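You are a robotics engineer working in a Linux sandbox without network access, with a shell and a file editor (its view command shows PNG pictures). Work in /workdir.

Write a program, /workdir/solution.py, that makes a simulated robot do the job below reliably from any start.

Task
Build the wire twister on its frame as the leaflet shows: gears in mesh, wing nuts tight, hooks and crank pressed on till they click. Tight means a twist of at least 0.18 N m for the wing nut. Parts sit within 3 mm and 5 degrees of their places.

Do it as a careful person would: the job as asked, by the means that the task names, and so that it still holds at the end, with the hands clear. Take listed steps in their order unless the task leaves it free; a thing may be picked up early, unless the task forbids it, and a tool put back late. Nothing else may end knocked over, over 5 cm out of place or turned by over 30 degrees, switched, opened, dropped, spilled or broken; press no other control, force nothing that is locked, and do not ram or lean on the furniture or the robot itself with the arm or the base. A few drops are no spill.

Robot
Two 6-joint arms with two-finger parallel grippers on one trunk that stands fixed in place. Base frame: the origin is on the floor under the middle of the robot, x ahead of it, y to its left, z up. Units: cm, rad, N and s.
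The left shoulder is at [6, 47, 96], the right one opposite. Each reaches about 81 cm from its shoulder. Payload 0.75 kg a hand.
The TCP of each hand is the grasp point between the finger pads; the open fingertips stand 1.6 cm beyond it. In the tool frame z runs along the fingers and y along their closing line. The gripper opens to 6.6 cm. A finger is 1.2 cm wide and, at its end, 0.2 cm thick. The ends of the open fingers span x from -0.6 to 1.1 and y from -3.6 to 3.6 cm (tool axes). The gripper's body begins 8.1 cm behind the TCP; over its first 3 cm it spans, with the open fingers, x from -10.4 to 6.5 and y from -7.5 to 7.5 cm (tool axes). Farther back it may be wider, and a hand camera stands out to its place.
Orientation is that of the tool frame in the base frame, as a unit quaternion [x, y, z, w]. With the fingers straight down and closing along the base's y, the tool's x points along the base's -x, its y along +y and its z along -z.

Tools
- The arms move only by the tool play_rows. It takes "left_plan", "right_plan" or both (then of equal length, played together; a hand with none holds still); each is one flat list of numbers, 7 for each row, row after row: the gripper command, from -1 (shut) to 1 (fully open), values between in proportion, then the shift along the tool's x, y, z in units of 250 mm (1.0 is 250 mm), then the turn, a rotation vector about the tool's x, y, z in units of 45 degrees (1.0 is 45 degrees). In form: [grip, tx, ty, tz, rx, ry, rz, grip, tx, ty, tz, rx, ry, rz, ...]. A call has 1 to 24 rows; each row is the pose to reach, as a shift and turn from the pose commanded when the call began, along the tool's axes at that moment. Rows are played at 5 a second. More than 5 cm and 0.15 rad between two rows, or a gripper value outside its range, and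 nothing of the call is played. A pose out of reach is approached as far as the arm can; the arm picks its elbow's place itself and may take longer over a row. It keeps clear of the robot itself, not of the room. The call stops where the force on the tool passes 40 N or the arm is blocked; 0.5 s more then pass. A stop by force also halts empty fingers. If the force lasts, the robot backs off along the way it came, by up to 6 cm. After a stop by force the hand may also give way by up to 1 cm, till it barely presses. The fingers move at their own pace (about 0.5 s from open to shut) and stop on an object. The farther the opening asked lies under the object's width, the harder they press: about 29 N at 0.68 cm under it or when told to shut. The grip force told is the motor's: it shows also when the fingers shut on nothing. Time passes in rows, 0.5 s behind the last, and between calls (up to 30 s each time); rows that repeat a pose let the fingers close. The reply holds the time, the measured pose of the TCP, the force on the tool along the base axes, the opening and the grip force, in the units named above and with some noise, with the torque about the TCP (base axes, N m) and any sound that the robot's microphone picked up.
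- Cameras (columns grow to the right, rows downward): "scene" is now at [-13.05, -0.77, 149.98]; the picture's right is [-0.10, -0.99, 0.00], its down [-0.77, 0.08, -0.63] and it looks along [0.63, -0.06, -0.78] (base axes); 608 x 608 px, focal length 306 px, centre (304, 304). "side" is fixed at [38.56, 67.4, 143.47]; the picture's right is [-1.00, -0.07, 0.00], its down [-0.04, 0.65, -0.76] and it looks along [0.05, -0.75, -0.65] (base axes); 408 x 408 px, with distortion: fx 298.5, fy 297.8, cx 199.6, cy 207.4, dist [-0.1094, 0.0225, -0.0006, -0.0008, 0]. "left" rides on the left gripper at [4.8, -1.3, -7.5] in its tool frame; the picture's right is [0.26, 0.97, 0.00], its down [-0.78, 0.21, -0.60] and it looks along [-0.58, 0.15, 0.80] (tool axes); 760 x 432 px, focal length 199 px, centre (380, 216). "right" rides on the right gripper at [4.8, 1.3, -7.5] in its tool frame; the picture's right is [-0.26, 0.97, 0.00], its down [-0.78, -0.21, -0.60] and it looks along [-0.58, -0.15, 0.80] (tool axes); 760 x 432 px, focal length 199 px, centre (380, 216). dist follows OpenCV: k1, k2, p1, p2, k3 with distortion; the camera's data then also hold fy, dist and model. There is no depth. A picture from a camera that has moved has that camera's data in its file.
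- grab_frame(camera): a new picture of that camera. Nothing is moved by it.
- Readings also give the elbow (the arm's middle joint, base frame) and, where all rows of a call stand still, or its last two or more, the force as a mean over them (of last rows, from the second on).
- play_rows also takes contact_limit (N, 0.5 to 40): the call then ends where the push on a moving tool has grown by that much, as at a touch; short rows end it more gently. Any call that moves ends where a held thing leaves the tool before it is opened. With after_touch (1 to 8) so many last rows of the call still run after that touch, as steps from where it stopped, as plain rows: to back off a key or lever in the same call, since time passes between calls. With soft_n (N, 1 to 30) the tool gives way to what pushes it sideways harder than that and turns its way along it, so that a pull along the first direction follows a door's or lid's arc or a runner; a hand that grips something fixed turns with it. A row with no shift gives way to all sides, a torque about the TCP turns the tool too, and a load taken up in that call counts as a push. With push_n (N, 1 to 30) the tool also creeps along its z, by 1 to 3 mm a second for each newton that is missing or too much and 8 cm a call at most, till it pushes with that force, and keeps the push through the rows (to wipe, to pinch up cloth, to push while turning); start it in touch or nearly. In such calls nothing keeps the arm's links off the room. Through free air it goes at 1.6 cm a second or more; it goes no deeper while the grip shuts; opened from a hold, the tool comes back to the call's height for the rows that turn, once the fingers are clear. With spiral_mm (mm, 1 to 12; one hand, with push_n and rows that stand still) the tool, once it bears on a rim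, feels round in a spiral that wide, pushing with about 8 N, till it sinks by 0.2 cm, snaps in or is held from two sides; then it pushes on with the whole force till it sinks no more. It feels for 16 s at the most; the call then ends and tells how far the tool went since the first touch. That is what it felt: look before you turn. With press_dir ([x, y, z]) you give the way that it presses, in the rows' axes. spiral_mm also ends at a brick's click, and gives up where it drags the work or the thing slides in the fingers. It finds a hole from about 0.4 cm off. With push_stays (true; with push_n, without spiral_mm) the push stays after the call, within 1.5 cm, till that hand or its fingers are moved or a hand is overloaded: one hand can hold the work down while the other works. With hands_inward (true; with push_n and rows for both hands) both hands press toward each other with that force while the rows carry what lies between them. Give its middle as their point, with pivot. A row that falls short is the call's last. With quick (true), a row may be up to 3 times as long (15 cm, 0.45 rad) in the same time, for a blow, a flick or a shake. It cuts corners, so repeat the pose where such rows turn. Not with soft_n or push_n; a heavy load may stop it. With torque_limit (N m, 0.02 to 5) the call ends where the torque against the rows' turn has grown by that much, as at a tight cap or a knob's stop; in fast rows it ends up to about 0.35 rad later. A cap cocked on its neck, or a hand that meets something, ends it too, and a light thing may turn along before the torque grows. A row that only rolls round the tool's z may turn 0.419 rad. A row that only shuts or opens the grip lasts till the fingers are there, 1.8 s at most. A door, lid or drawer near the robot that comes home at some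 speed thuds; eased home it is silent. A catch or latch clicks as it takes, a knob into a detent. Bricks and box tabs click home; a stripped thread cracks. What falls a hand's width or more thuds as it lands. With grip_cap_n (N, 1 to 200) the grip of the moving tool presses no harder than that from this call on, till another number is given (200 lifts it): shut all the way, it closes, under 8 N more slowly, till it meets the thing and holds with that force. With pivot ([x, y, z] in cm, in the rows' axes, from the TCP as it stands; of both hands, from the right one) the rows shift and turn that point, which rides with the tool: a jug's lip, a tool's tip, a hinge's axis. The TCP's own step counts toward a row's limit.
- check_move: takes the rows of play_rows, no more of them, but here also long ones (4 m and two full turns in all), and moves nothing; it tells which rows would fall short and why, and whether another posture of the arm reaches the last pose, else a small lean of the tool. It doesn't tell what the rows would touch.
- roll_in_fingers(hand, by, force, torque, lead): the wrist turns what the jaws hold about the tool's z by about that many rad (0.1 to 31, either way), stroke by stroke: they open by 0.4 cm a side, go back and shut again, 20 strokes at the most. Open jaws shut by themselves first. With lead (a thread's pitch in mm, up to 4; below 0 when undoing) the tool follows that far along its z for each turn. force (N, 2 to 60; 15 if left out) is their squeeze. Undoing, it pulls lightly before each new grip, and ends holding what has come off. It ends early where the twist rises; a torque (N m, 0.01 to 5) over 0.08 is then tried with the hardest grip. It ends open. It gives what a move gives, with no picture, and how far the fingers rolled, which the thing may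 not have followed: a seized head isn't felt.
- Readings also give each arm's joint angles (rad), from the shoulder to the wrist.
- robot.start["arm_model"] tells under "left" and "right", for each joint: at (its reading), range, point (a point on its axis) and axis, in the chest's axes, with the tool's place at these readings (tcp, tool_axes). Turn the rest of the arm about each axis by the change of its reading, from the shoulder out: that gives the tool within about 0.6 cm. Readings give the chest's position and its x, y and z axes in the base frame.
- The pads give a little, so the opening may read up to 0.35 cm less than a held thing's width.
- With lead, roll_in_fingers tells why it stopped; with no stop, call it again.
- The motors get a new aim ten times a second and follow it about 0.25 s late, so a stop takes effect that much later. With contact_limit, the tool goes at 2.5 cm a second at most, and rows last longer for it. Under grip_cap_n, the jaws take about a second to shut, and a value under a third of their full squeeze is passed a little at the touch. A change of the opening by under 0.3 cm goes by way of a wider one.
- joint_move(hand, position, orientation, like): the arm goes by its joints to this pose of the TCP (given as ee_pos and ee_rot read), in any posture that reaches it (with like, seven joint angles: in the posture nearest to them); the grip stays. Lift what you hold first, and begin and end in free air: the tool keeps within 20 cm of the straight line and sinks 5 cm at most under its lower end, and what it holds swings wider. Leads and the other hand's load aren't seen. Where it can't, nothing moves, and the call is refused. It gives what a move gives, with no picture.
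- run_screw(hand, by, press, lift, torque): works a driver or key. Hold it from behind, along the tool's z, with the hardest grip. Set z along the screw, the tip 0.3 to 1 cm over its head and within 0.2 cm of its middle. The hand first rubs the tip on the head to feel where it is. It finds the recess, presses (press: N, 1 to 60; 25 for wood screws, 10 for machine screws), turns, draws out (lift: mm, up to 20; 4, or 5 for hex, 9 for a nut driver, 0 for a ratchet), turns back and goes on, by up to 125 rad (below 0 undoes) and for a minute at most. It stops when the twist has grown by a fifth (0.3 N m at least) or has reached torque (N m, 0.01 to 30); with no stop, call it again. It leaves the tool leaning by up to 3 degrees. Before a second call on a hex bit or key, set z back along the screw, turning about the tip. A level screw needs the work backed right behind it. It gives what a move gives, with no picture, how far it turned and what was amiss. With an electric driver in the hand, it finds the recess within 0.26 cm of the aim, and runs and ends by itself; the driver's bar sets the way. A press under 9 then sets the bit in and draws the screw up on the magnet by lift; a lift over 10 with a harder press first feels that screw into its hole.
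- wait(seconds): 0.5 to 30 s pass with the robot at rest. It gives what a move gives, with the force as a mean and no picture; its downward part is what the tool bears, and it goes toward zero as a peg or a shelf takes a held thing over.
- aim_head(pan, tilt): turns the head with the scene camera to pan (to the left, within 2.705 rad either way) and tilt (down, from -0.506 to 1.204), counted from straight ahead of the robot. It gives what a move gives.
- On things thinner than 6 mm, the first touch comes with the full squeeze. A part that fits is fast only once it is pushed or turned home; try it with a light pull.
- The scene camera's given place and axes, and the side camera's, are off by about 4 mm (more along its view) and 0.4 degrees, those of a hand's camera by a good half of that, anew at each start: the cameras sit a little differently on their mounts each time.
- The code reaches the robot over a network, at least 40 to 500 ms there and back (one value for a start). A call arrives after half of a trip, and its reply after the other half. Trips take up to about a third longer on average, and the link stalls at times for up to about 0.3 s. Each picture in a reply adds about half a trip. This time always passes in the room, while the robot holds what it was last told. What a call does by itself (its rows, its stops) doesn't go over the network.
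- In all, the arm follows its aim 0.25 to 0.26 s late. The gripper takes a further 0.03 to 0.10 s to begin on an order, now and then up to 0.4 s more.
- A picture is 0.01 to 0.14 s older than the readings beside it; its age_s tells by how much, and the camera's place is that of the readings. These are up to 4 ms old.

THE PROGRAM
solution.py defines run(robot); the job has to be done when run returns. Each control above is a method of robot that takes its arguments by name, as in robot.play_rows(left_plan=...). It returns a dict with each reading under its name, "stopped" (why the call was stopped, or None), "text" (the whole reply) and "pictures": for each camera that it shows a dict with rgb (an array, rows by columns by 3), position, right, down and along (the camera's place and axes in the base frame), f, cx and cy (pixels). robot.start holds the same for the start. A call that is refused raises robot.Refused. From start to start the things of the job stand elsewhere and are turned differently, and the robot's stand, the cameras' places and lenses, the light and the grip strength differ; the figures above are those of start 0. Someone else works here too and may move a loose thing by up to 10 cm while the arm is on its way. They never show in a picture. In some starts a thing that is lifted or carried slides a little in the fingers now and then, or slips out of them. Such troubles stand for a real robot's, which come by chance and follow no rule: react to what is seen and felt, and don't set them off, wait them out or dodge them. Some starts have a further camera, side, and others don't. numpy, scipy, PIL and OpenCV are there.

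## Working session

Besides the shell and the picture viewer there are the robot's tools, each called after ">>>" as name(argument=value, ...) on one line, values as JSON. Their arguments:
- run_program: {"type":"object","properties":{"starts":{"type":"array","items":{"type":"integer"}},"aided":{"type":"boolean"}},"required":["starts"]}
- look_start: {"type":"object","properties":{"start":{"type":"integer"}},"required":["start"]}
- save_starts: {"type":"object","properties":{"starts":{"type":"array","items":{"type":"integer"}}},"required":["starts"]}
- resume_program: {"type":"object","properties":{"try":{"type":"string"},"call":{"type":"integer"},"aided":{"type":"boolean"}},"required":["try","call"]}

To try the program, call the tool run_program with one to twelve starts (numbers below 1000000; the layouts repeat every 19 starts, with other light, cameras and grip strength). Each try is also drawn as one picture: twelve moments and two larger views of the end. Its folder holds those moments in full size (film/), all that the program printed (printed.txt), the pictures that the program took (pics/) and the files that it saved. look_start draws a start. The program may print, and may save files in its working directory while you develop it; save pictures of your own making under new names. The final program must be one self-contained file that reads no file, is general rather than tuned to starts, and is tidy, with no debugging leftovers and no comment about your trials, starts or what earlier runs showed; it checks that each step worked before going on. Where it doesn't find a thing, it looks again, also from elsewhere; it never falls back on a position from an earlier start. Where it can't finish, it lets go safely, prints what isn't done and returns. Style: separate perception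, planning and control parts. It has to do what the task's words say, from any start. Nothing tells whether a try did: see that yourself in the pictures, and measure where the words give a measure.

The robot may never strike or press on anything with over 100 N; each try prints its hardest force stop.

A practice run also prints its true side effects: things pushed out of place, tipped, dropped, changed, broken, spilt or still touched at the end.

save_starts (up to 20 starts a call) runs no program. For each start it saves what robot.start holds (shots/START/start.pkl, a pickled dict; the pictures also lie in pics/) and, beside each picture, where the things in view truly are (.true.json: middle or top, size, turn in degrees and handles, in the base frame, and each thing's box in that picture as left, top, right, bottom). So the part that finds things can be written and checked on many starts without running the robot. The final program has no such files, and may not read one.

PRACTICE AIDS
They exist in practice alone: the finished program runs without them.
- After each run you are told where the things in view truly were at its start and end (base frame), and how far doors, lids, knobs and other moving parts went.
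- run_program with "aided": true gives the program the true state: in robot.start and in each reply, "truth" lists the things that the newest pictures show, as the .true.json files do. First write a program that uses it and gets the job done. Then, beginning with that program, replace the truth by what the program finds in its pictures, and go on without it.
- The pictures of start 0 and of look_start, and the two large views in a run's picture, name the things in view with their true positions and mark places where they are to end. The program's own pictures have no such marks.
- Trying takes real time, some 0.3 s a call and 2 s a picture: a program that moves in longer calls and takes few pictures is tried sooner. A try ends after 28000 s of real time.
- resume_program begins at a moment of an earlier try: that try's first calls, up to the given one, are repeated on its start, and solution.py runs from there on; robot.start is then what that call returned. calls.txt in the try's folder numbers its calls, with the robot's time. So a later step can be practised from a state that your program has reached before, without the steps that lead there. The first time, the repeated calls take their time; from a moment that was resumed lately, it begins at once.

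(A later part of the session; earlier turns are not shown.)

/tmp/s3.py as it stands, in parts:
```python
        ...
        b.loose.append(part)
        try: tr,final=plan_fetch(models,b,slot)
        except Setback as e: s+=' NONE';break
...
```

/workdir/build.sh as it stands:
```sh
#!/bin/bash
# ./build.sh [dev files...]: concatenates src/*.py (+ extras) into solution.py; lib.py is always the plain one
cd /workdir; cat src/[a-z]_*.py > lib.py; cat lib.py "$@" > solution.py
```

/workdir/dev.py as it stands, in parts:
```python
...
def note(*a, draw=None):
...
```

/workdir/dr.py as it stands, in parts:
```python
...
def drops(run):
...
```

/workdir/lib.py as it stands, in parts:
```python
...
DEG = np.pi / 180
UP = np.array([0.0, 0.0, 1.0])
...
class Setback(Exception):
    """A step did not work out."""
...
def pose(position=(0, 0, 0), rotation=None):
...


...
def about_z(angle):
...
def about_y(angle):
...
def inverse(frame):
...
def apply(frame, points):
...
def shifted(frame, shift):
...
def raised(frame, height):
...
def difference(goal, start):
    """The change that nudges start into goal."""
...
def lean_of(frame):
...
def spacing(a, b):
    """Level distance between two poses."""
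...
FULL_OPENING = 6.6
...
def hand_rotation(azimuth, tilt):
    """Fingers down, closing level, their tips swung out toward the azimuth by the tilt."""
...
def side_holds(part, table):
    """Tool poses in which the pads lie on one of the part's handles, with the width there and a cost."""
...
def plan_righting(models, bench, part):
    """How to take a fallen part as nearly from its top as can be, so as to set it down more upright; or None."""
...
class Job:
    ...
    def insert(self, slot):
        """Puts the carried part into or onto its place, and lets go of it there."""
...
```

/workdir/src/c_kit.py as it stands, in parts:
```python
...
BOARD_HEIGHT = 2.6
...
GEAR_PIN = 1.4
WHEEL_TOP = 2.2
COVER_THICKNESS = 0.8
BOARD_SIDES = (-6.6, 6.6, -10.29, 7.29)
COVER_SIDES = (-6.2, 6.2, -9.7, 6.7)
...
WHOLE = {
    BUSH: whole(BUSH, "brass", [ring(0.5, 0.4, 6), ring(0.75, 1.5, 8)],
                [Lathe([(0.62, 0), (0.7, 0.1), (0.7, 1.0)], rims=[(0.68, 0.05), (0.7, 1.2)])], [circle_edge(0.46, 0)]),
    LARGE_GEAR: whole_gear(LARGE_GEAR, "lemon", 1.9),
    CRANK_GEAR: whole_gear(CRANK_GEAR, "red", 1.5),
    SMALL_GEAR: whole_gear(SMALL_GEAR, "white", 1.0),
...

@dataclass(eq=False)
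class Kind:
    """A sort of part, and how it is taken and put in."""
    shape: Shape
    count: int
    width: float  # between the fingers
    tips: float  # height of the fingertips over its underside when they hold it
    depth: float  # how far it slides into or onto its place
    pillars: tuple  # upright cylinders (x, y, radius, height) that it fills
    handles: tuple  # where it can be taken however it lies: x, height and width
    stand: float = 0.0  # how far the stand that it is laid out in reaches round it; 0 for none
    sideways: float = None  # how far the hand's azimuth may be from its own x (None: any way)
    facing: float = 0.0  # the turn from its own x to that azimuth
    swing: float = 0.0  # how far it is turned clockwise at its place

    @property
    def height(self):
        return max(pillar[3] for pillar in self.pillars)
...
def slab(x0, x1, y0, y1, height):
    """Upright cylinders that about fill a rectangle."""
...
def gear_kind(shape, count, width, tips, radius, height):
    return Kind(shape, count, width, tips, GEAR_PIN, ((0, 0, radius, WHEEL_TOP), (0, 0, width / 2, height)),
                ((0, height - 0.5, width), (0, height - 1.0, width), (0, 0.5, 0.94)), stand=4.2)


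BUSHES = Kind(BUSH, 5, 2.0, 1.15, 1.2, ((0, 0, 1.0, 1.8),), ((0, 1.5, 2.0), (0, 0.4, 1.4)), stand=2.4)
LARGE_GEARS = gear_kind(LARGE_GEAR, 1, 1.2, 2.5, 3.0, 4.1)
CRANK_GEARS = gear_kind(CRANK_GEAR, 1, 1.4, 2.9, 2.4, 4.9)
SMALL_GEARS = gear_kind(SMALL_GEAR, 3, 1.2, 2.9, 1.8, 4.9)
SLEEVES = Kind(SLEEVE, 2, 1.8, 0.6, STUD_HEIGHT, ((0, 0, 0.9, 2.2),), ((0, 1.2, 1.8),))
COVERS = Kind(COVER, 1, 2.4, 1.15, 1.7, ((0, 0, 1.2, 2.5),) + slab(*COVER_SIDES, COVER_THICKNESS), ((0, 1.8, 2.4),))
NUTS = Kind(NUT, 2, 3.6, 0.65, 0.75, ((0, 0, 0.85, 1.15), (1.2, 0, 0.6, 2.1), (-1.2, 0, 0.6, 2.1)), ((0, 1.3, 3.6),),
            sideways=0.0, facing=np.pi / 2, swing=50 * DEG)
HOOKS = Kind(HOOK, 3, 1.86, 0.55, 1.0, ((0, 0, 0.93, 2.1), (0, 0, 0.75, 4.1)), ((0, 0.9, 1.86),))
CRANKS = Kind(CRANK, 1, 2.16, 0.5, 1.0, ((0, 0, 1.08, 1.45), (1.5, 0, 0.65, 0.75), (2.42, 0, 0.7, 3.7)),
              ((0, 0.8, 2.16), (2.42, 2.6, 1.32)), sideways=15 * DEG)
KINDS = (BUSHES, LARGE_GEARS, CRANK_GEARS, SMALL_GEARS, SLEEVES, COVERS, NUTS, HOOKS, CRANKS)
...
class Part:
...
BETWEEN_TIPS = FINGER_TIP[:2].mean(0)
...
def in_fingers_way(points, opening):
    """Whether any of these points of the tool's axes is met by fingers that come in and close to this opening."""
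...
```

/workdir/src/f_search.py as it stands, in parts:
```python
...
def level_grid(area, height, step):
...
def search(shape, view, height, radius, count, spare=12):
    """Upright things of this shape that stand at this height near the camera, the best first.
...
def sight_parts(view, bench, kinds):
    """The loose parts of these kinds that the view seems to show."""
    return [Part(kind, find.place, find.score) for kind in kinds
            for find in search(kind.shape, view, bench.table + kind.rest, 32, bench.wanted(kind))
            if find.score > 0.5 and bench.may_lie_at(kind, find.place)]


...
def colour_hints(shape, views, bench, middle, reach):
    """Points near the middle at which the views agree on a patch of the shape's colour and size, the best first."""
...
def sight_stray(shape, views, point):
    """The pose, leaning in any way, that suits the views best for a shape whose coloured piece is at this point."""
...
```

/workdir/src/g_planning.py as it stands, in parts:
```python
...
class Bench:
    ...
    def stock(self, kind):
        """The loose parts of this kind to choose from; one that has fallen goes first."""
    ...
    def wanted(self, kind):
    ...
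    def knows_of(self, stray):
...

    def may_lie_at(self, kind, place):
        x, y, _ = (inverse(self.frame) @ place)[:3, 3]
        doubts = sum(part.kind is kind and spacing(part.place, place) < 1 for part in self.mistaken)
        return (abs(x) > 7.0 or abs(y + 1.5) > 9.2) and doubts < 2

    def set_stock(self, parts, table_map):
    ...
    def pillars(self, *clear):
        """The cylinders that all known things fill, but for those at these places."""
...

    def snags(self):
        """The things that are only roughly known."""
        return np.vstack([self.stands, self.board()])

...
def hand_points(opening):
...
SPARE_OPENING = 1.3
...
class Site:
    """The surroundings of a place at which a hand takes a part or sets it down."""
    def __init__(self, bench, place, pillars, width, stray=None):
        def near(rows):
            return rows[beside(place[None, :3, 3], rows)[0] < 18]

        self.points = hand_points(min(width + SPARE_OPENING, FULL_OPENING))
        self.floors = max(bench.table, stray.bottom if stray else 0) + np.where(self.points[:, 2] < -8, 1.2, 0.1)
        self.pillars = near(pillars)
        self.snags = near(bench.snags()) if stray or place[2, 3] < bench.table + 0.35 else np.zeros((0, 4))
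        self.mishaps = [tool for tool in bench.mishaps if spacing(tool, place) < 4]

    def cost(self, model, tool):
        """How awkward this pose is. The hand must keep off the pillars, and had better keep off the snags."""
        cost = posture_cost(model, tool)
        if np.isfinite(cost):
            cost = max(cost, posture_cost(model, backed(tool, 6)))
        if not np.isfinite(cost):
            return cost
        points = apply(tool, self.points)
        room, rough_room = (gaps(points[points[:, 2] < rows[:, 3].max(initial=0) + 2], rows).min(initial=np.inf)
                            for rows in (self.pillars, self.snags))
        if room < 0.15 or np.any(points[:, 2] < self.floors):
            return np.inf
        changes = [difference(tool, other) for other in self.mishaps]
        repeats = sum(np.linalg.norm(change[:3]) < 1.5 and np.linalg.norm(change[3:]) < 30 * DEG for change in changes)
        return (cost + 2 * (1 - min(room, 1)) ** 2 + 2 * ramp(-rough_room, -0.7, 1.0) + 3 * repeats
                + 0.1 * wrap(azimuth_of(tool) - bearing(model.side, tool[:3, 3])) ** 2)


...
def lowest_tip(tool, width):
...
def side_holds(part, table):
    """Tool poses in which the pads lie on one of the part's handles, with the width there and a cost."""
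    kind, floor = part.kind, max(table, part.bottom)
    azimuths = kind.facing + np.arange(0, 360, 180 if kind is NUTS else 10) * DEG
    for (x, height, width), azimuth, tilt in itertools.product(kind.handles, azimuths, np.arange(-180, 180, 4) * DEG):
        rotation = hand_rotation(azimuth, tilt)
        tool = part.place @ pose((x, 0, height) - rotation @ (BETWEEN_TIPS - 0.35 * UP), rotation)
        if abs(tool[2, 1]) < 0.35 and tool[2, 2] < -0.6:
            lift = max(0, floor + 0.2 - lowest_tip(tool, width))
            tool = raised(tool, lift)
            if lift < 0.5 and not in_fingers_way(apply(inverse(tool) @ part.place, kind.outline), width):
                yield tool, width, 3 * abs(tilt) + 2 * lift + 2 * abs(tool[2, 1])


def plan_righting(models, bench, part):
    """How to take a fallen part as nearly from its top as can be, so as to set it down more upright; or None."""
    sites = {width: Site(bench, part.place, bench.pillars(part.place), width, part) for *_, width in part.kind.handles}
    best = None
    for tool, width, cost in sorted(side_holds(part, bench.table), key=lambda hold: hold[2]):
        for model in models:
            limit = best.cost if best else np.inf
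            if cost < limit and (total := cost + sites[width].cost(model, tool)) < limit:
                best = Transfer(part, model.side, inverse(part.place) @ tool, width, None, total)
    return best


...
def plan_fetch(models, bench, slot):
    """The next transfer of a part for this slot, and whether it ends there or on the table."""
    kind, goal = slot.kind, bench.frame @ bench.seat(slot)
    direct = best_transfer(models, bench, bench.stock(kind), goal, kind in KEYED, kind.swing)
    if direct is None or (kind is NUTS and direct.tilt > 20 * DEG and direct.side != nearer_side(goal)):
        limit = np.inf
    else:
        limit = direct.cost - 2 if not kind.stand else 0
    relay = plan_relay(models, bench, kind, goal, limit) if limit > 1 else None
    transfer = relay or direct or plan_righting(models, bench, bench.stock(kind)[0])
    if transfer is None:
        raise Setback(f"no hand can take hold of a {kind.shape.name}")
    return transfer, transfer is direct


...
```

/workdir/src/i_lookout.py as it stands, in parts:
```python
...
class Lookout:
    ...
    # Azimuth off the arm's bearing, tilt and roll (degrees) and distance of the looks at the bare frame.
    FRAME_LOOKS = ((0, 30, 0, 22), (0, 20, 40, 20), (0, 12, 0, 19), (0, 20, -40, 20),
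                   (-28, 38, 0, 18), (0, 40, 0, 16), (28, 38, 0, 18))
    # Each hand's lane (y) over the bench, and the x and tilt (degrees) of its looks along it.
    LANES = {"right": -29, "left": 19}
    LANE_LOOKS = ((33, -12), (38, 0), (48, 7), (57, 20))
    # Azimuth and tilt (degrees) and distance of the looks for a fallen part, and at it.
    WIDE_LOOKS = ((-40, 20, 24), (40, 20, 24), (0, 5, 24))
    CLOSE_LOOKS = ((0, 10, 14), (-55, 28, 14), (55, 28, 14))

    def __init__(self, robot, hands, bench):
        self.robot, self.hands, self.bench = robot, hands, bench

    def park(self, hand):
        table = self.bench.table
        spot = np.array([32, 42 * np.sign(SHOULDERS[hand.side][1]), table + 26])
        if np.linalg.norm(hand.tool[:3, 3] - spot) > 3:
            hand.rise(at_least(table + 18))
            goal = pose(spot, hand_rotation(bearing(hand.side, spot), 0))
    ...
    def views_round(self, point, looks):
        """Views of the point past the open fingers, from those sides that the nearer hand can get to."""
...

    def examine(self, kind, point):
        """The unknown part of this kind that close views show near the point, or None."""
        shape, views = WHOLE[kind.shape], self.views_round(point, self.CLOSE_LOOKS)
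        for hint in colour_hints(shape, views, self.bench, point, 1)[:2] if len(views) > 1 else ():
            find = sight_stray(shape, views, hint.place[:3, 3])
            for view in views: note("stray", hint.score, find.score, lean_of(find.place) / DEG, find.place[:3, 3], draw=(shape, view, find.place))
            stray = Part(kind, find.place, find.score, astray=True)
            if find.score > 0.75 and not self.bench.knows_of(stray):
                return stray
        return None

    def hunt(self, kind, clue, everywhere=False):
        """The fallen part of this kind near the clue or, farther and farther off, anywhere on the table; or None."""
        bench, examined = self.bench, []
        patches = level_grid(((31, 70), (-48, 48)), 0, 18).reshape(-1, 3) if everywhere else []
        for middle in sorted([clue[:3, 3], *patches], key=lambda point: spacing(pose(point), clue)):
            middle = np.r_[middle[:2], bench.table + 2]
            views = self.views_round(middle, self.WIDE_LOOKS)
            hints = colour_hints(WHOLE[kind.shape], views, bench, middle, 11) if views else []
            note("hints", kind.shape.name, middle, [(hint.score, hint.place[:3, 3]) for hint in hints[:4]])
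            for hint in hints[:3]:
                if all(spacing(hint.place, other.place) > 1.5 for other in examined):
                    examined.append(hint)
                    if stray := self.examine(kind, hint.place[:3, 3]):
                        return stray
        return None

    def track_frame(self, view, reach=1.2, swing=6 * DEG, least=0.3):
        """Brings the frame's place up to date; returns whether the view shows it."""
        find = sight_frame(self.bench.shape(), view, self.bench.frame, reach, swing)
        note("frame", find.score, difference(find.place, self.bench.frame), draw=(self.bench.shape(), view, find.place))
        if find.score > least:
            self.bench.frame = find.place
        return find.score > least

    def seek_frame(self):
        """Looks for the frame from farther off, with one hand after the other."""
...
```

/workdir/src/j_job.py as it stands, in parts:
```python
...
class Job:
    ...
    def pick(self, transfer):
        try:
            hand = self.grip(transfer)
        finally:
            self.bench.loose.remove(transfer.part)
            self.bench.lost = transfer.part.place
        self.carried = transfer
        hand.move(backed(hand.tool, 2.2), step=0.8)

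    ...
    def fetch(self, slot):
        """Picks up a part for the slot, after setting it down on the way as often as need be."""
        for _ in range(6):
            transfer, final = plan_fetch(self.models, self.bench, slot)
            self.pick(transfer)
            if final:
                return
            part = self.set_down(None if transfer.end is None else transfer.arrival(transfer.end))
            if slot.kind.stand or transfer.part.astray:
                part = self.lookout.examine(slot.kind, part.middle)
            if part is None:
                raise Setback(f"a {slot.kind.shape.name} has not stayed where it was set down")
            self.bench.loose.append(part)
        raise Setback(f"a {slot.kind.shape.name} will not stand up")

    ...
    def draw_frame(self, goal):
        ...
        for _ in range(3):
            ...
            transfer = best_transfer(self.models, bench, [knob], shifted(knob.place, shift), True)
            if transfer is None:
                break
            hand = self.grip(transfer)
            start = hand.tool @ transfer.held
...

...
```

```bash
cd /workdir && rm -rf /tmp/src_bak7 && cp -r src /tmp/src_bak7 && python3 - <<'E'
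import re
def sub(f,a,b,n=1):
    s=open(f).read(); assert s.count(a)>=1,(f,a); 
    if n==1: assert s.count(a)==1,(f,a,s.count(a))
    open(f,'w').write(s.replace(a,b))
k='src/c_kit.py'
sub(k,'''@dataclass(eq=False)
class Kind:''','''# The ways in which fingers close on a part: turns that bring their closing line from y to its place.
ACROSS_AXIS = [about_z(angle) for angle in np.arange(0, 360, 10) * DEG]
ALONG_X = [about_z(sign * np.pi / 2) for sign in (1, -1)]
ALONG_Y = [about_z(0), about_z(np.pi)]
ALONG_AXIS = [about_y(np.pi / 2) @ way for way in ALONG_X]


@dataclass(eq=False)
class Kind:''')
sub(k,'''    handles: tuple  # where it can be taken however it lies: x, height and width''','''    handles: tuple  # where it can be taken however it lies: x, height, width and the ways of closing''')
sub(k,'''    return Kind(shape, count, width, tips, GEAR_PIN, ((0, 0, radius, WHEEL_TOP), (0, 0, width / 2, height)),
                ((0, height - 0.5, width), (0, height - 1.0, width), (0, 0.5, 0.94)), stand=4.2)
''','''    handles = ((0, height - 0.5, width, ACROSS_AXIS), (0, height - 1.0, width, ACROSS_AXIS), (0, 0.5, 0.94, ACROSS_AXIS),
               (0, (GEAR_PIN + WHEEL_TOP) / 2, 2 * radius, ACROSS_AXIS if radius < 2.6 else ()))
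    return Kind(shape, count, width, tips, GEAR_PIN, ((0, 0, radius, WHEEL_TOP), (0, 0, width / 2, height)), handles, stand=4.2)
''')
sub(k,'''((0, 0, 1.0, 1.8),), ((0, 1.5, 2.0), (0, 0.4, 1.4)), stand=2.4)''','''((0, 0, 1.0, 1.8),),
              ((0, 1.5, 2.0, ACROSS_AXIS), (0, 0.4, 1.4, ACROSS_AXIS), (0, 0.9, 1.8, ALONG_AXIS)), stand=2.4)''')
sub(k,'''((0, 0, 0.9, 2.2),), ((0, 1.2, 1.8),))''','''((0, 0, 0.9, 2.2),),
               ((0, 1.2, 1.8, ACROSS_AXIS), (0, 1.1, 2.2, ALONG_AXIS)))''')
sub(k,'''slab(*COVER_SIDES, COVER_THICKNESS), ((0, 1.8, 2.4),))''','''slab(*COVER_SIDES, COVER_THICKNESS),
              ((0, 1.8, 2.4, ACROSS_AXIS),))''')
sub(k,''' (-1.2, 0, 0.6, 2.1)), ((0, 1.3, 3.6),),
''',''' (-1.2, 0, 0.6, 2.1)),
            ((0, 1.3, 3.6, ALONG_X), (0, 0.55, 1.55, ALONG_Y), (0, 0.58, 1.15, ALONG_AXIS)),
''')
sub(k,'''((0, 0.9, 1.86),))''','''((0, 0.9, 1.86, ACROSS_AXIS),))''')
sub(k,'''((0, 0.8, 2.16), (2.42, 2.6, 1.32)), sideways''','''((0, 0.8, 2.16, ACROSS_AXIS), (2.42, 2.6, 1.32, ACROSS_AXIS), (0, 0.72, 1.45, ALONG_AXIS)), sideways''')

g='src/g_planning.py'
sub(g,'''    azimuths = kind.facing + np.arange(0, 360, 180 if kind is NUTS else 10) * DEG
    for (x, height, width), azimuth, tilt in itertools.product(kind.handles, azimuths, np.arange(-180, 180, 4) * DEG):
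        rotation = hand_rotation(azimuth, tilt)
        tool = part.place @ pose((x, 0, height) - rotation @ (BETWEEN_TIPS - 0.35 * UP), rotation)
        if abs(tool[2, 1]) < 0.35 and tool[2, 2] < -0.6:
            lift = max(0, floor + 0.2 - lowest_tip(tool, width))
            tool = raised(tool, lift)
            if lift < 0.5 and not in_fingers_way(apply(inverse(tool) @ part.place, kind.outline), width):
                yield tool, width, 3 * abs(tilt) + 2 * lift + 2 * abs(tool[2, 1])
''','''    for x, height, width, ways in kind.handles:
        for way, tilt in itertools.product(ways, np.arange(-180, 180, 4) * DEG):
            rotation = way @ hand_rotation(0, tilt)
            tool = part.place @ pose((x, 0, height) - rotation @ (BETWEEN_TIPS - 0.35 * UP), rotation)
            if abs(tool[2, 1]) < 0.35 and tool[2, 2] < -0.6:
                lift = max(0, floor + 0.2 - lowest_tip(tool, width))
                tool = raised(tool, lift)
                if lift < 0.5 and not in_fingers_way(apply(inverse(tool) @ part.place, kind.outline), width):
                    turning = np.pi - lean_of(rotation) + 4 * abs(rotation[2, 1])
                    yield tool, width, 3 * turning + 2 * lift + 2 * abs(tool[2, 1]) + 3 * (width > 2 * kind.width)
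''')
sub(g,'''    sites = {width: Site(bench, part.place, bench.pillars(part.place), width, part) for *_, width in part.kind.handles}''','''    sites = {width: Site(bench, part.place, bench.pillars(part.place), width, part) for _, _, width, _ in part.kind.handles}''')
sub(g,'''    def may_lie_at(self, kind, place):
        x, y, _ = (inverse(self.frame) @ place)[:3, 3]
        doubts = sum(part.kind is kind and spacing(part.place, place) < 1 for part in self.mistaken)
        return (abs(x) > 7.0 or abs(y + 1.5) > 9.2) and doubts < 2
''','''    def is_credible(self, part):
        """Whether a part can lie so, and has not been taken to lie so by mistake before."""
        doubts = sum(other.kind is part.kind and other.astray == part.astray and spacing(other.place, part.place) < 1
                     for other in self.mistaken)
        if part.astray:
            return doubts < 2 and part.bottom > self.table - 0.4 and not self.knows_of(part)
        x, y, _ = (inverse(self.frame) @ part.place)[:3, 3]
        return doubts < 2 and (abs(x) > 7.0 or abs(y + 1.5) > 9.2)

    def strike_off(self, part):
        self.loose.remove(part)
        self.lost = part.place
''')
sub(g,'''    def snags(self):''','''    def board_gap(self, points):
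        """The least distance from these points to the frame's board and its foot."""
        x, y, z = apply(inverse(self.frame), points).T
        aside = np.max([BOARD_SIDES[0] - x, x - BOARD_SIDES[1], BOARD_SIDES[2] - y, y - BOARD_SIDES[3]], axis=0)
        return min(np.maximum(aside, z).min(), np.maximum(aside - 0.5, z + BOARD_HEIGHT - 0.6).min())

    def snags(self):''')
sub(g,'''        self.points = hand_points(min(width + SPARE_OPENING, FULL_OPENING))
''','''        self.bench, self.stray = bench, stray
        self.points = hand_points(min(width + SPARE_OPENING, FULL_OPENING))
''')
sub(g,'''        if room < 0.15 or np.any(points[:, 2] < self.floors):
            return np.inf
        changes = [difference(tool, other) for other in self.mishaps]
        repeats = sum(np.linalg.norm(change[:3]) < 1.5 and np.linalg.norm(change[3:]) < 30 * DEG for change in changes)
''','''        changes = [difference(tool, other) for other in self.mishaps]
        repeats = sum(np.linalg.norm(change[:3]) < 1.5 and np.linalg.norm(change[3:]) < 30 * DEG for change in changes)
        if room < 0.15 or repeats > 1 or np.any(points[:, 2] < self.floors) or (self.stray and self.bench.board_gap(points) < 0.1):
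            return np.inf
''')
sub(g,'''    """The next transfer of a part for this slot, and whether it ends there or on the table."""''','''    """The next transfer of a part for this slot, or None; and whether it ends there or on the table."""''')
sub(g,'''    if transfer is None:
        raise Setback(f"no hand can take hold of a {kind.shape.name}")
    return transfer, transfer is direct''','''    return transfer, transfer is direct''')

f='src/f_search.py'
sub(f,'''    return [Part(kind, find.place, find.score) for kind in kinds
            for find in search(kind.shape, view, bench.table + kind.rest, 32, bench.wanted(kind))
            if find.score > 0.5 and bench.may_lie_at(kind, find.place)]
''','''    parts = [Part(kind, find.place, find.score) for kind in kinds
             for find in search(kind.shape, view, bench.table + kind.rest, 32, bench.wanted(kind))]
    return [part for part in parts if part.score > 0.5 and bench.is_credible(part)]
''')

l='src/i_lookout.py'
s=open(l).read()
a=s.index('    def examine(');b=s.index('    def track_frame(')
s=s[:a]+'''    def examine(self, kind, point):
        """The unknown part of this kind that close views show best near the point, or None."""
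        shape, views, best = WHOLE[kind.shape], self.views_round(point, self.CLOSE_LOOKS), None
        hints = [hint.place[:3, 3] for hint in colour_hints(shape, views, self.bench, point, 1)] if len(views) > 1 else []
        for start in hints[:1] + [point] + hints[1:2] if hints else ():
            find = sight_stray(shape, views, start)
            for view in views: note("stray", start, find.score, lean_of(find.place) / DEG, find.place[:3, 3], draw=(shape, view, find.place))
            stray = Part(kind, find.place, find.score, astray=True)
            if stray.score > (best.score if best else self.LIKELY) and self.bench.is_credible(stray):
                best = stray
            if best and best.score > self.SURE:
                break
        return best

    def hunt(self, kind, clue, everywhere):
        """The fallen part of this kind near the clue or, farther and farther off, anywhere on the table; or None.

        One that is not seen for sure is taken only when all the table has been searched.
        """
        bench, examined, likely = self.bench, [], []
        patches = level_grid(((31, 70), (-48, 48)), 0, 18).reshape(-1, 3) if everywhere else []
        for middle in sorted([clue[:3, 3], *patches], key=lambda point: spacing(pose(point), clue)):
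            middle = np.r_[middle[:2], bench.table + 2]
            views = self.views_round(middle, self.WIDE_LOOKS)
            hints = colour_hints(WHOLE[kind.shape], views, bench, middle, 11) if views else []
            note("hints", kind.shape.name, middle, [(hint.score, hint.place[:3, 3]) for hint in hints[:4]])
            for hint in hints[:3]:
                if all(spacing(hint.place, other.place) > 1.5 for other in examined):
                    examined.append(hint)
                    stray = self.examine(kind, hint.place[:3, 3])
                    if stray and stray.score > self.SURE:
                        return stray
                    likely += [stray] if stray and everywhere else []
        return max(likely, key=lambda stray: stray.score, default=None)

'''+s[b:]
s=s.replace('''    CLOSE_LOOKS = ((0, 10, 14), (-55, 28, 14), (55, 28, 14))
''','''    CLOSE_LOOKS = ((0, 10, 14), (-55, 28, 14), (55, 28, 14))
    LIKELY, SURE = 0.55, 0.75  # scores of a fallen part
''')
open(l,'w').write(s)

j='src/j_job.py'
sub(j,'''            self.bench.loose.remove(transfer.part)
            self.bench.lost = transfer.part.place
''','''            self.bench.strike_off(transfer.part)
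''')
sub(j,'''            transfer, final = plan_fetch(self.models, self.bench, slot)
''','''            transfer, final = plan_fetch(self.models, self.bench, slot)
            if transfer is None:
                self.bench.mistaken.append(self.bench.stock(slot.kind)[0])
                self.bench.strike_off(self.bench.mistaken[-1])
                raise Setback(f"no hand can take hold of a {slot.kind.shape.name}")
''')
E
grep -n "may_lie_at\|knows_of" src/*.py; ./build.sh dev.py; sed -i 's/        try: tr,final=plan_fetch(models,b,slot)/        tr,final=plan_fetch(models,b,slot)/; s/        except Setback as e: s+=. NONE.;break/        if tr is None: s+=" NONE";break/' /tmp/s3.py; cat dr.py; (timeout 500 python3 /tmp/s3.py 0 > /tmp/o0 2>&1 & timeout 500 python3 /tmp/s3.py 1 > /tmp/o1 2>&1; wait); cat /tmp/o0 /tmp/o1
```

```text
src/g_planning.py:59:    def knows_of(self, stray):
src/g_planning.py:67:            return doubts < 2 and part.bottom > self.table - 0.4 and not self.knows_of(part)
"""the self-made drops of run 034"""
from ds import *
from ov import pics
import lib
def drops(run):
    D=pickle.load(open(f'/workdir/runs/{run}/drops.pkl','rb'));P=pics(run);ck=checkpoint(run,1);M={s:h.model for s,h in ck['hands'].items()}
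    class U(pickle.Unpickler):
        def persistent_load(s,k): return None if k=='robot' else eval(k,vars(lib))
    def view(s):
        f=P[s['call']];p=json.load(open(f[:-3]+'json'));p['rgb']=cv2.imread(f)[...,::-1];v=View(p,s['camera']);v.raw=p['rgb']
        v.hide([apply(inverse(M[s['side']].mount()),h) for h in hand_hulls(s['opening'])]);return v
    for i,d in enumerate(D):
        d['n']=i;d['run']=run;d['K']=KINDS[d['kind']];d['bench']=U(io.BytesIO(d['bench'])).load();d['view']=view;d['models']=M
    return D
def crop(v,point,half=32,s=3,text=None,gamma=.85):
    c=np.clip(v.project(np.array(point,float)),0,(760,432)).round().astype(int);P=200
    im=cv2.copyMakeBorder(np.ascontiguousarray(v.raw[...,::-1]),P,P,P,P,0)[c[1]-half+P:c[1]+half+P,c[0]-half+P:c[0]+half+P]
    im=cv2.resize((255*(im/255.)**gamma).astype('u1'),None,fx=s,fy=s,interpolation=cv2.INTER_CUBIC)[::-1,::-1].copy()
    if text: cv2.putText(im,text,(2,12),0,.42,(0,255,255),1)
    return im
bush 76 at [ 41. -32.] z74 az-166: r t63 w2.0 c3.6 ->21@[ 41. -10.]; r t18 w2.0 c0.2 OK 39s
bush 180 at [60. -4.] z76 az-68: r t128 w1.4 c6.7 ->89@[40. -9.]; r t38 w2.0 c2.1 OK 12s
bush 76 at [58. -3.] z76 az39: r t107 w2.0 c5.9 ->53@[38. -5.]; r t38 w2.0 c1.9 OK 45s
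bush 0 at [55.  7.] z74 az64: l t18 w2.0 c1.0 ->R0@[40. -2.]; r t18 w2.0 c0.2 OK 15s
sleeve 90 at [ 50. -15.] z74 az-4: r t89 w2.2 c17.1 ->90@[39. -1.]; r t43 w1.8 c3.2 ->4@[40. -2.]; l t38 w1.8 c1.2 OK 20s
hook 90 at [43.  4.] z74 az-55: r t44 w1.9 c3.4 ->4@[40. -2.]; l t29 w1.9 c0.8 OK 11s
wing nut 98 at [ 58. -10.] z76 az114: NONE 16s
crank 87 at [ 60. -10.] z76 az-56: r t63 w1.3 c5.1 ->9@[39. -2.]; r t18 w2.2 c0.3 OK 23s
small gear 45 at [ 40. -32.] z74 az-32: r t36 w1.2 c1.2 OK 3s
small gear 116 at [47. 27.] z74 az0: l t92 w1.2 c5.0 ->37@[45. 11.]; l t32 w1.2 c1.0 OK 44s
crank gear 126 at [46. 13.] z74 az72: l t100 w0.9 c5.4 ->58@[43. 13.]; l t6 w1.4 c0.0 ->R0@[40. -2.]; r t18 w1.4 c0.3 OK 39s
crank gear 35 at [ 48. -20.] z74 az103: r t18 w1.4 c0.3 OK 1s
large gear 29 at [57. -5.] z76 az148: r t27 w1.2 c0.6 OK 1s
large gear 141 at [54.  0.] z76 az-94: r t103 w0.9 c5.7 ->62@[ 40. -21.]; r t27 w1.2 c0.8 OK 16s
bush 76 at [42. -8.] z74 az109: r t45 w2.0 c2.6 OK 1s
bush 180 at [45.  1.] z74 az32: l t128 w1.4 c6.8 ->89@[43.  9.]; l t38 w2.0 c1.5 ->R0@[40. -2.]; r t18 w2.0 c0.2 OK 37s
bush 76 at [33. 18.] z74 az-29: l t45 w2.0 c3.6 ->R0@[40. -2.]; r t18 w2.0 c0.2 OK 19s
bush 0 at [59.  1.] z76 az-128: r t38 w2.0 c1.4 OK 1s
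sleeve 90 at [55. -6.] z76 az-3: r t112 w1.8 c6.7 ->57@[38. -5.]; r t44 w1.8 c2.9 ->5@[40. -2.]; l t38 w1.8 c1.2 OK 19s
hook 90 at [60.  0.] z76 az3: NONE 5s
wing nut 98 at [ 43. -23.] z74 az130: r t51 w3.6 c3.4 ->12@[40. -2.]; r t3 w3.6 c0.2 OK 13s
crank 87 at [ 40. -26.] z74 az58: r t56 w1.3 c3.0 ->1@[41. -2.]; r t18 w2.2 c0.3 OK 12s
small gear 45 at [39. -1.] z74 az8: l t29 w1.2 c0.9 OK 1s
small gear 116 at [ 51. -35.] z74 az93: r t84 w1.2 c5.8 ->30@[41. -7.]; r t32 w1.2 c1.2 OK 21s
crank gear 126 at [34. -3.] z74 az83: l t84 w1.4 c4.5 ->36@[43. 13.]; l t6 w1.4 c0.0 ->R0@[40. -2.]; r t18 w1.4 c0.3 OK 20s
crank gear 35 at [35. -9.] z74 az128: r t18 w1.4 c0.3 OK 1s
large gear 29 at [58. -7.] z76 az72: l t41 w1.2 c1.8 OK 1s
large gear 141 at [ 40. -11.] z74 az-28: r t103 w0.9 c5.9 ->61@[ 40. -21.]; r t27 w1.2 c0.8 OK 8s
bush 76 at [43. -7.] z74 az112: r t45 w2.0 c2.4 OK 1s
bush 180 at [33. 14.] z74 az13: r t128 w1.4 c6.7 ->89@[37. -4.]; r t45 w2.0 c3.2 OK 14s
bush 76 at [ 47. -26.] z74 az-33: r t45 w2.0 c2.0 OK 1s
bush 0 at [59. -8.] z76 az-5: r t20 w2.0 c0.4 OK 0s
sleeve 90 at [53.  1.] z76 az5: l t108 w1.8 c7.1 ->54@[31.  8.]; l t51 w1.8 c3.1 ->0@[40. -2.]; l t38 w1.8 c1.2 OK 20s
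hook 90 at [ 48. -31.] z74 az48: r t72 w1.9 c4.7 ->17@[40. -2.]; l t29 w1.9 c0.7 OK 6s
wing nut 98 at [59. -5.] z76 az3: r t135 w3.6 c8.0 ->82@[39. -6.]; r t56 w3.6 c3.5 ->14@[40. -2.]; r t3 w3.6 c0.1 OK 36s
crank 87 at [53. -3.] z76 az104: l t35 w1.3 c2.0 ->0@[39. -3.]; r t18 w2.2 c0.4 OK 14s
small gear 45 at [33.  9.] z74 az144: r t36 w1.2 c1.1 OK 3s
small gear 116 at [59. -9.] z76 az-42: r t111 w0.9 c7.5 ->73@[37. -4.]; r t32 w1.2 c1.1 OK 29s
crank gear 126 at [ 55. -11.] z76 az-81: r t75 w1.4 c4.6 ->27@[35. -7.]; r t18 w1.4 c0.3 OK 54s
crank gear 35 at [ 45. -28.] z74 az-102: r t18 w1.4 c0.6 OK 3s
large gear 29 at [ 46. -16.] z74 az119: r t24 w1.2 c0.5 OK 1s
large gear 141 at [38. -9.] z74 az-92: r t104 w0.9 c5.6 ->62@[35. -7.]; r t24 w1.2 c0.5 OK 16s
bush 76 at [43. -9.] z74 az151: r t38 w2.0 c1.6 OK 2s
bush 180 at [ 45. -10.] z74 az1: l t128 w1.4 c6.7 ->89@[32. 11.]; l t45 w2.0 c2.0 ->R0@[40. -2.]; r t14 w2.0 c0.2 OK 43s
bush 76 at [59. -6.] z76 az-99: r t45 w2.0 c3.4 OK 1s
bush 0 at [54.  1.] z76 az-81: r t29 w2.0 c0.7 OK 1s
sleeve 90 at [59.  6.] z74 az-47: l t116 w1.8 c7.2 ->62@[31.  8.]; l t51 w1.8 c2.9 ->0@[40. -2.]; l t38 w1.8 c1.2 OK 27s
hook 90 at [ 48. -27.] z74 az-95: r t51 w1.9 c3.6 ->12@[38. -5.]; l t29 w1.9 c0.7 OK 12s
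wing nut 98 at [53. 21.] z74 az79: NONE 12s
crank 87 at [59. -8.] z76 az-146: r t51 w1.3 c2.9 ->6@[38. -3.]; r t18 w2.2 c0.3 OK 16s
small gear 45 at [ 56. -10.] z76 az74: l t38 w1.2 c3.0 OK 4s
small gear 116 at [ 54. -10.] z76 az82: r t112 w1.2 c8.0 ->57@[30. -8.]; l t32 w1.2 c1.0 OK 35s
crank gear 126 at [ 55. -11.] z76 az-143: r t99 w0.9 c5.3 ->57@[35. -7.]; r t18 w1.4 c0.3 OK 41s
crank gear 35 at [ 59. -11.] z76 az-139: r t18 w1.4 c0.4 OK 1s
large gear 29 at [35. 25.] z74 az42: l t38 w1.2 c1.2 OK 1s
large gear 141 at [ 56. -10.] z76 az45: r t152 w0.9 c8.0 ->98@[40. -7.]; l t103 w0.9 c5.5 ->62@[31. 13.]; l t38 w1.2 c1.4 OK 18s
```

```bash
cd /workdir && cat > /tmp/s5.py <<'E'
import sys;sys.path.insert(0,'/workdir')
from dr import *
import copy
D=drops('034_start45');d=D[0];models=list(d['models'].values())
def rest(kind,xy,floor,az,lean,roll):
    p=pose((0,0,0),about_z(az)@about_y(lean*DEG)@about_z(roll));o=apply(p,kind.outline)
    return shifted(p,np.r_[xy-o.mean(0)[:2],floor-o[:,2].min()])
b=d['bench']
print([(p.kind.shape.name,p.place[:2,3].round()) for p in b.loose if spacing(p.place,pose((53,21,0)))<12])
for xy in ((53,21),(45,-2)):
  for lean,roll in ((98,np.pi/2),(55,0),(117,0),(180,0)):
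    s=''
    for az in range(0,360,45):
        part=Part(NUTS,rest(NUTS,np.array(xy),b.table,az*DEG,lean,roll),astray=True)
        H=list(side_holds(part,b.table)); t=plan_righting(models,b,part)
        s+=' %d:%s'%(len(H),t and '%s%.1f/%d'%(t.side[0],t.width,t.tilt/DEG))
    print(xy,lean,s,flush=True)
E
timeout 550 python3 /tmp/s5.py
```

```text
[('sleeve', array([47., 16.])), ('sleeve', array([47., 23.])), ('cover', array([61., 18.]))]
(53, 21) 98  52:l3.6/83 52:None 52:None 52:l3.6/72 52:l3.6/56 52:l3.6/99 52:None 52:None
(53, 21) 55  54:l1.6/39 54:l1.6/24 54:l1.6/4 54:l1.6/15 54:l1.6/11 54:l1.6/3 54:l1.6/31 54:l1.6/43
(53, 21) 117  54:l1.6/103 54:l1.6/83 54:l1.6/63 54:l1.6/91 54:l1.6/75 54:l1.6/63 54:l1.6/96 54:l1.6/103
(53, 21) 180  108:l1.6/135 108:l1.6/128 108:l3.6/140 108:l1.6/140 108:l1.6/135 108:l1.6/128 108:l3.6/140 108:l1.6/140
(45, -2) 98  52:r3.6/104 52:r3.6/104 52:l3.6/59 52:l3.6/67 52:r3.6/47 52:r3.6/71 52:r3.6/59 52:r3.6/87
(45, -2) 55  54:r1.6/59 54:r1.6/59 54:l1.6/7 54:l1.6/24 54:r1.6/4 54:r1.6/27 54:r1.6/7 54:r1.6/36
(45, -2) 117  54:r1.6/123 54:r1.6/119 54:l1.6/63 54:l1.6/84 54:r1.6/63 54:r1.6/87 54:r1.6/63 54:l1.6/127
(45, -2) 180  108:r1.6/128 108:l3.6/148 108:r3.6/128 108:l1.6/148 108:r1.6/128 108:l3.6/148 108:r3.6/128 108:l1.6/148
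```

```bash
cd /workdir && sed -i 's/_ODDS = {.*}/_ODDS = {BUSHES: .15, SMALL_GEARS: .3, LARGE_GEARS: .3, CRANK_GEARS: .3, SLEEVES: .6, COVERS: .3, HOOKS: .8}/' /tmp/x_inject.py && ./build.sh dev.py /tmp/x_inject.py && python3 -c "import solution"; rm -f log.txt; df -h /workdir | tail -1
```

```text
/dev/vda        252G  5.1G   77G   7% /
```

>>> run_program(starts=[51,52,53,54], aided=true)

```text
start 51: the program ran to its end; ended at 3369 s after 1055 calls; force stops 0; side effects: none; picture: runs/037_start51/film.png
truly, at the start (base frame, cm): flanged bush middle [34.6, 24.1, 75.5], turned -96.0 degrees; flanged bush middle [34.1, 19.2, 75.5], turned -96.0 degrees; flanged bush middle [33.6, 14.2, 75.5], turned -96.0 degrees; flanged bush middle [33.1, 9.2, 75.5], turned -96.0 degrees; flanged bush middle [32.6, 4.2, 75.5], turned -96.0 degrees; large gear middle [68.0, -25.0, 76.6], turned -91.0 degrees; small gear middle [58.2, -23.3, 77.0], turned -91.0 degrees; small gear middle [61.5, -29.2, 77.0], turned -91.0 degrees; small gear middle [58.0, -34.9, 77.0], turned -91.0 degrees; crank gear middle [67.8, -33.8, 77.0], turned -91.0 degrees; spacer sleeve middle [62.6, 28.4, 75.1], turned -122.0 degrees; spacer sleeve middle [69.2, 26.1, 75.1], turned -71.0 degrees; gear cover middle [59.7, 16.9, 75.2], turned -87.0 degrees; wing nut middle [37.6, -15.1, 75.0], turned -95.0 degrees; wing nut middle [48.9, -23.2, 75.0], turned -143.0 degrees; wire hook middle [49.3, -45.9, 76.1], turned -102.0 degrees
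truly, at the end (base frame, cm): flanged bush middle [56.5, 0.7, 76.3], turned -143.0 degrees; flanged bush middle [52.8, -5.6, 76.3], turned -49.0 degrees; flanged bush middle [60.2, -5.6, 76.3], turned -126.0 degrees; flanged bush middle [56.5, -8.4, 76.3], turned -124.0 degrees; flanged bush middle [56.5, -3.5, 76.3], turned -122.0 degrees; large gear middle [56.5, -3.5, 77.8], turned -69.0 degrees; small gear middle [60.2, -5.6, 78.2], turned -85.0 degrees; small gear middle [56.5, 0.7, 78.2], turned -38.0 degrees; small gear middle [64.9, -16.3, 75.5], turned 2.0 degrees; crank gear middle [67.6, -33.8, 77.0], turned -91.0 degrees; spacer sleeve middle [62.6, 28.4, 75.1], turned -122.0 degrees; spacer sleeve middle [69.2, 26.1, 75.1], turned -71.0 degrees; gear cover middle [59.7, 16.9, 75.2], turned -87.0 degrees; wing nut middle [37.6, -15.1, 75.0], turned -95.0 degrees; wing nut middle [48.9, -23.2, 75.0], turned -143.0 degrees; wire hook middle [49.3, -45.9, 76.1], turned -102.0 degrees
Setback: a small gear has slipped out of the fingers.
Setback: a small gear has slipped out of the fingers.
Setback: a small gear is not where it was seen.
Setback: the fingers have missed a small gear.
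Setback: a small gear is not where it was seen.
Setback: the fingers have missed a small gear.
Setback: a small gear is not where it was seen.
Setback: no hand can take hold of a small gear.
Setback: no hand can take hold of a small gear.
Giving up: no hand can take hold of a small gear
Not done: near gear, crank gear, far sleeve, near sleeve, cover, near wing nut, far wing nut, left hook, far hook, near hook, crank.

start 52: the program ran to its end; ended at 7148 s after 2065 calls; force stops 14, the hardest at 40 N; side effects: none; picture: runs/037_start52/film.png
truly, at the start (base frame, cm): flanged bush middle [34.0, 21.8, 75.5], turned -69.0 degrees; flanged bush middle [35.9, 17.2, 75.5], turned -69.0 degrees; flanged bush middle [37.7, 12.5, 75.5], turned -69.0 degrees; flanged bush middle [39.5, 7.9, 75.5], turned -69.0 degrees; flanged bush middle [41.3, 3.2, 75.5], turned -69.0 degrees; large gear middle [67.2, -25.2, 76.6], turned -101.0 degrees; small gear middle [57.8, -22.0, 77.0], turned -101.0 degrees; small gear middle [60.0, -28.3, 77.0], turned -101.0 degrees; small gear middle [55.6, -33.3, 77.0], turned -101.0 degrees; crank gear middle [65.5, -33.8, 77.0], turned -101.0 degrees; spacer sleeve middle [54.5, 31.0, 75.1], turned -99.0 degrees; spacer sleeve middle [47.8, 25.6, 75.1], turned -108.0 degrees; gear cover middle [57.9, 16.5, 75.2], turned -84.0 degrees; wing nut middle [44.9, -22.1, 75.0], turned -98.0 degrees; wing nut middle [34.6, -23.6, 75.0], turned -145.0 degrees; wire hook middle [37.8, -31.1, 76.1], turned -57.0 degrees
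truly, at the end (base frame, cm): flanged bush middle [52.8, -5.7, 76.3], turned -27.0 degrees; flanged bush middle [44.7, 1.9, 74.9], turned 82.0 degrees; flanged bush middle [60.2, -5.6, 76.3], turned -94.0 degrees; flanged bush middle [56.5, -3.5, 76.3], turned -89.0 degrees; flanged bush middle [56.5, -8.4, 76.3], turned -87.0 degrees; large gear middle [67.2, -25.2, 76.6], turned -101.0 degrees; small gear middle [57.8, -22.0, 77.0], turned -101.0 degrees; small gear middle [60.0, -28.3, 77.0], turned -101.0 degrees; small gear middle [55.6, -33.3, 77.0], turned -101.0 degrees; crank gear middle [65.5, -33.8, 77.0], turned -101.0 degrees; spacer sleeve middle [54.5, 31.0, 75.1], turned -99.0 degrees; spacer sleeve middle [47.8, 25.6, 75.1], turned -108.0 degrees; gear cover middle [57.9, 16.5, 75.2], turned -84.0 degrees; wing nut middle [44.9, -22.1, 75.0], turned -98.0 degrees; wing nut middle [34.6, -23.6, 75.0], turned -145.0 degrees; wire hook middle [37.8, -31.1, 76.1], turned -57.0 degrees
Setback: a bush has slipped out of the fingers.
Setback: a bush is not where it was seen.
Setback: the fingers do not get round a bush.
Setback: a bush is not where it was seen.
Setback: no hand can take hold of a bush.
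Setback: no hand can take hold of a bush.
Setback: no hand can take hold of a bush.
Setback: no hand can take hold of a bush.
Setback: no hand can take hold of a bush.
Setback: no hand can take hold of a bush.
Setback: no hand can take hold of a bush.
Giving up: no hand can take hold of a bush
Not done: left bush, large gear, left gear, far gear, near gear, crank gear, far sleeve, near sleeve, cover, near wing nut, far wing nut, left hook, far hook, near hook, crank.

start 53: the program ran to its end; ended at 2132 s after 764 calls; force stops 0; side effects: none; picture: runs/037_start53/film.png
truly, at the start (base frame, cm): flanged bush middle [42.3, 15.2, 75.5], turned -124.0 degrees; flanged bush middle [39.6, 11.0, 75.5], turned -124.0 degrees; flanged bush middle [36.8, 6.9, 75.5], turned -124.0 degrees; flanged bush middle [34.0, 2.7, 75.5], turned -124.0 degrees; flanged bush middle [31.2, -1.4, 75.5], turned -124.0 degrees; large gear middle [67.3, -25.1, 76.6], turned -104.0 degrees; small gear middle [58.1, -21.4, 77.0], turned -104.0 degrees; small gear middle [60.0, -27.9, 77.0], turned -104.0 degrees; small gear middle [55.3, -32.7, 77.0], turned -104.0 degrees; crank gear middle [65.2, -33.7, 77.0], turned -104.0 degrees; spacer sleeve middle [52.9, 33.5, 75.1], turned -104.0 degrees; spacer sleeve middle [64.9, 28.3, 75.1], turned -67.0 degrees; gear cover middle [59.6, 15.8, 75.2], turned -102.0 degrees; wing nut middle [33.8, -9.2, 75.0], turned -67.0 degrees; wing nut middle [42.7, -18.8, 75.0], turned -98.0 degrees; wire hook middle [47.8, -35.1, 76.1], turned -80.0 degrees
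truly, at the end (base frame, cm): flanged bush middle [56.5, 0.7, 76.3], turned -86.0 degrees; flanged bush middle [60.2, -5.6, 76.3], turned -150.0 degrees; flanged bush middle [56.5, -8.4, 76.3], turned -146.0 degrees; flanged bush middle [56.5, -3.5, 76.3], turned -146.0 degrees; flanged bush middle [52.8, -5.6, 76.3], turned -132.0 degrees; large gear middle [56.5, -3.5, 77.8], turned -76.0 degrees; small gear middle [56.4, 0.8, 78.2], turned -55.0 degrees; small gear middle [60.2, -5.6, 78.2], turned -106.0 degrees; small gear middle [52.8, -5.6, 78.2], turned -84.0 degrees; crank gear middle [56.5, -8.4, 78.2], turned -44.0 degrees; spacer sleeve middle [51.8, -11.7, 77.7], turned 106.0 degrees; spacer sleeve middle [61.2, 1.6, 77.7], turned -138.0 degrees; gear cover middle [56.5, -5.0, 80.0], turned -90.0 degrees; wing nut middle [48.3, -8.7, 74.8], turned -105.0 degrees; wing nut middle [42.7, -18.8, 75.0], turned -98.0 degrees; wire hook middle [47.8, -35.1, 76.1], turned -80.0 degrees
Setback: a small gear has slipped out of the fingers.
Setback: a sleeve has slipped out of the fingers.
Setback: a wing nut has slipped out of the fingers.
Setback: no hand can take hold of a wing nut.
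Setback: a wing nut is not where it was seen.
Setback: no hand can take hold of a wing nut.
Setback: the fingers do not get round a wing nut.
Setback: no hand can take hold of a wing nut.
Setback: no hand can take hold of a wing nut.
Giving up: no hand can take hold of a wing nut
Not done: near wing nut, far wing nut, left hook, far hook, near hook, crank.

start 54: the program ran to its end; ended at 3423 s after 1091 calls; force stops 0; side effects: none; picture: runs/037_start54/film.png
truly, at the start (base frame, cm): flanged bush middle [42.1, 26.4, 75.5], turned -89.0 degrees; flanged bush middle [42.1, 21.4, 75.5], turned -89.0 degrees; flanged bush middle [42.2, 16.4, 75.5], turned -89.0 degrees; flanged bush middle [42.3, 11.4, 75.5], turned -89.0 degrees; flanged bush middle [42.4, 6.4, 75.5], turned -89.0 degrees; large gear middle [63.9, -22.7, 76.6], turned -89.0 degrees; small gear middle [54.1, -21.5, 77.0], turned -89.0 degrees; small gear middle [57.6, -27.3, 77.0], turned -89.0 degrees; small gear middle [54.3, -33.1, 77.0], turned -89.0 degrees; crank gear middle [64.1, -31.5, 77.0], turned -89.0 degrees; spacer sleeve middle [51.9, 14.5, 75.1], turned -129.0 degrees; spacer sleeve middle [54.5, 29.8, 75.1], turned -114.0 degrees; gear cover middle [62.8, 16.9, 75.2], turned -85.0 degrees; wing nut middle [44.8, -17.3, 75.0], turned -74.0 degrees; wing nut middle [39.7, -19.3, 75.0], turned -114.0 degrees; wire hook middle [45.2, -40.0, 76.1], turned -76.0 degrees
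truly, at the end (base frame, cm): flanged bush middle [56.6, 0.7, 76.3], turned -143.0 degrees; flanged bush middle [52.9, -5.6, 76.3], turned -149.0 degrees; flanged bush middle [56.6, -3.5, 76.3], turned -2.0 degrees; flanged bush middle [60.2, -5.7, 76.3], turned -107.0 degrees; flanged bush middle [56.5, -8.4, 76.3], turned -103.0 degrees; large gear middle [56.6, -3.5, 77.8], turned -71.0 degrees; small gear middle [56.6, 0.8, 78.2], turned -31.0 degrees; small gear middle [60.2, -5.7, 78.2], turned -47.0 degrees; small gear middle [52.9, -5.6, 78.2], turned -93.0 degrees; crank gear middle [56.5, -8.4, 78.2], turned -50.0 degrees; spacer sleeve middle [61.3, 1.5, 77.7], turned 177.0 degrees; spacer sleeve middle [50.3, -10.5, 77.7], turned -164.0 degrees; gear cover middle [62.8, 16.9, 75.2], turned -85.0 degrees; wing nut middle [44.8, -17.3, 75.0], turned -74.0 degrees; wing nut middle [39.7, -19.3, 75.0], turned -114.0 degrees; wire hook middle [45.2, -40.0, 76.1], turned -76.0 degrees
Setback: a bush has slipped out of the fingers.
Setback: the right arm was stopped on its way.
Setback: a sleeve has slipped out of the fingers.
Setback: a sleeve has slipped out of the fingers.
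Setback: a sleeve is not where it was seen.
Setback: a sleeve is not where it was seen.
Setback: a sleeve is not where it was seen.
Setback: a sleeve is not where it was seen.
Setback: no hand can take hold of a sleeve.
Setback: no hand can take hold of a sleeve.
Giving up: no hand can take hold of a sleeve
Not done: near sleeve, cover, near wing nut, far wing nut, left hook, far hook, near hook, crank.
```

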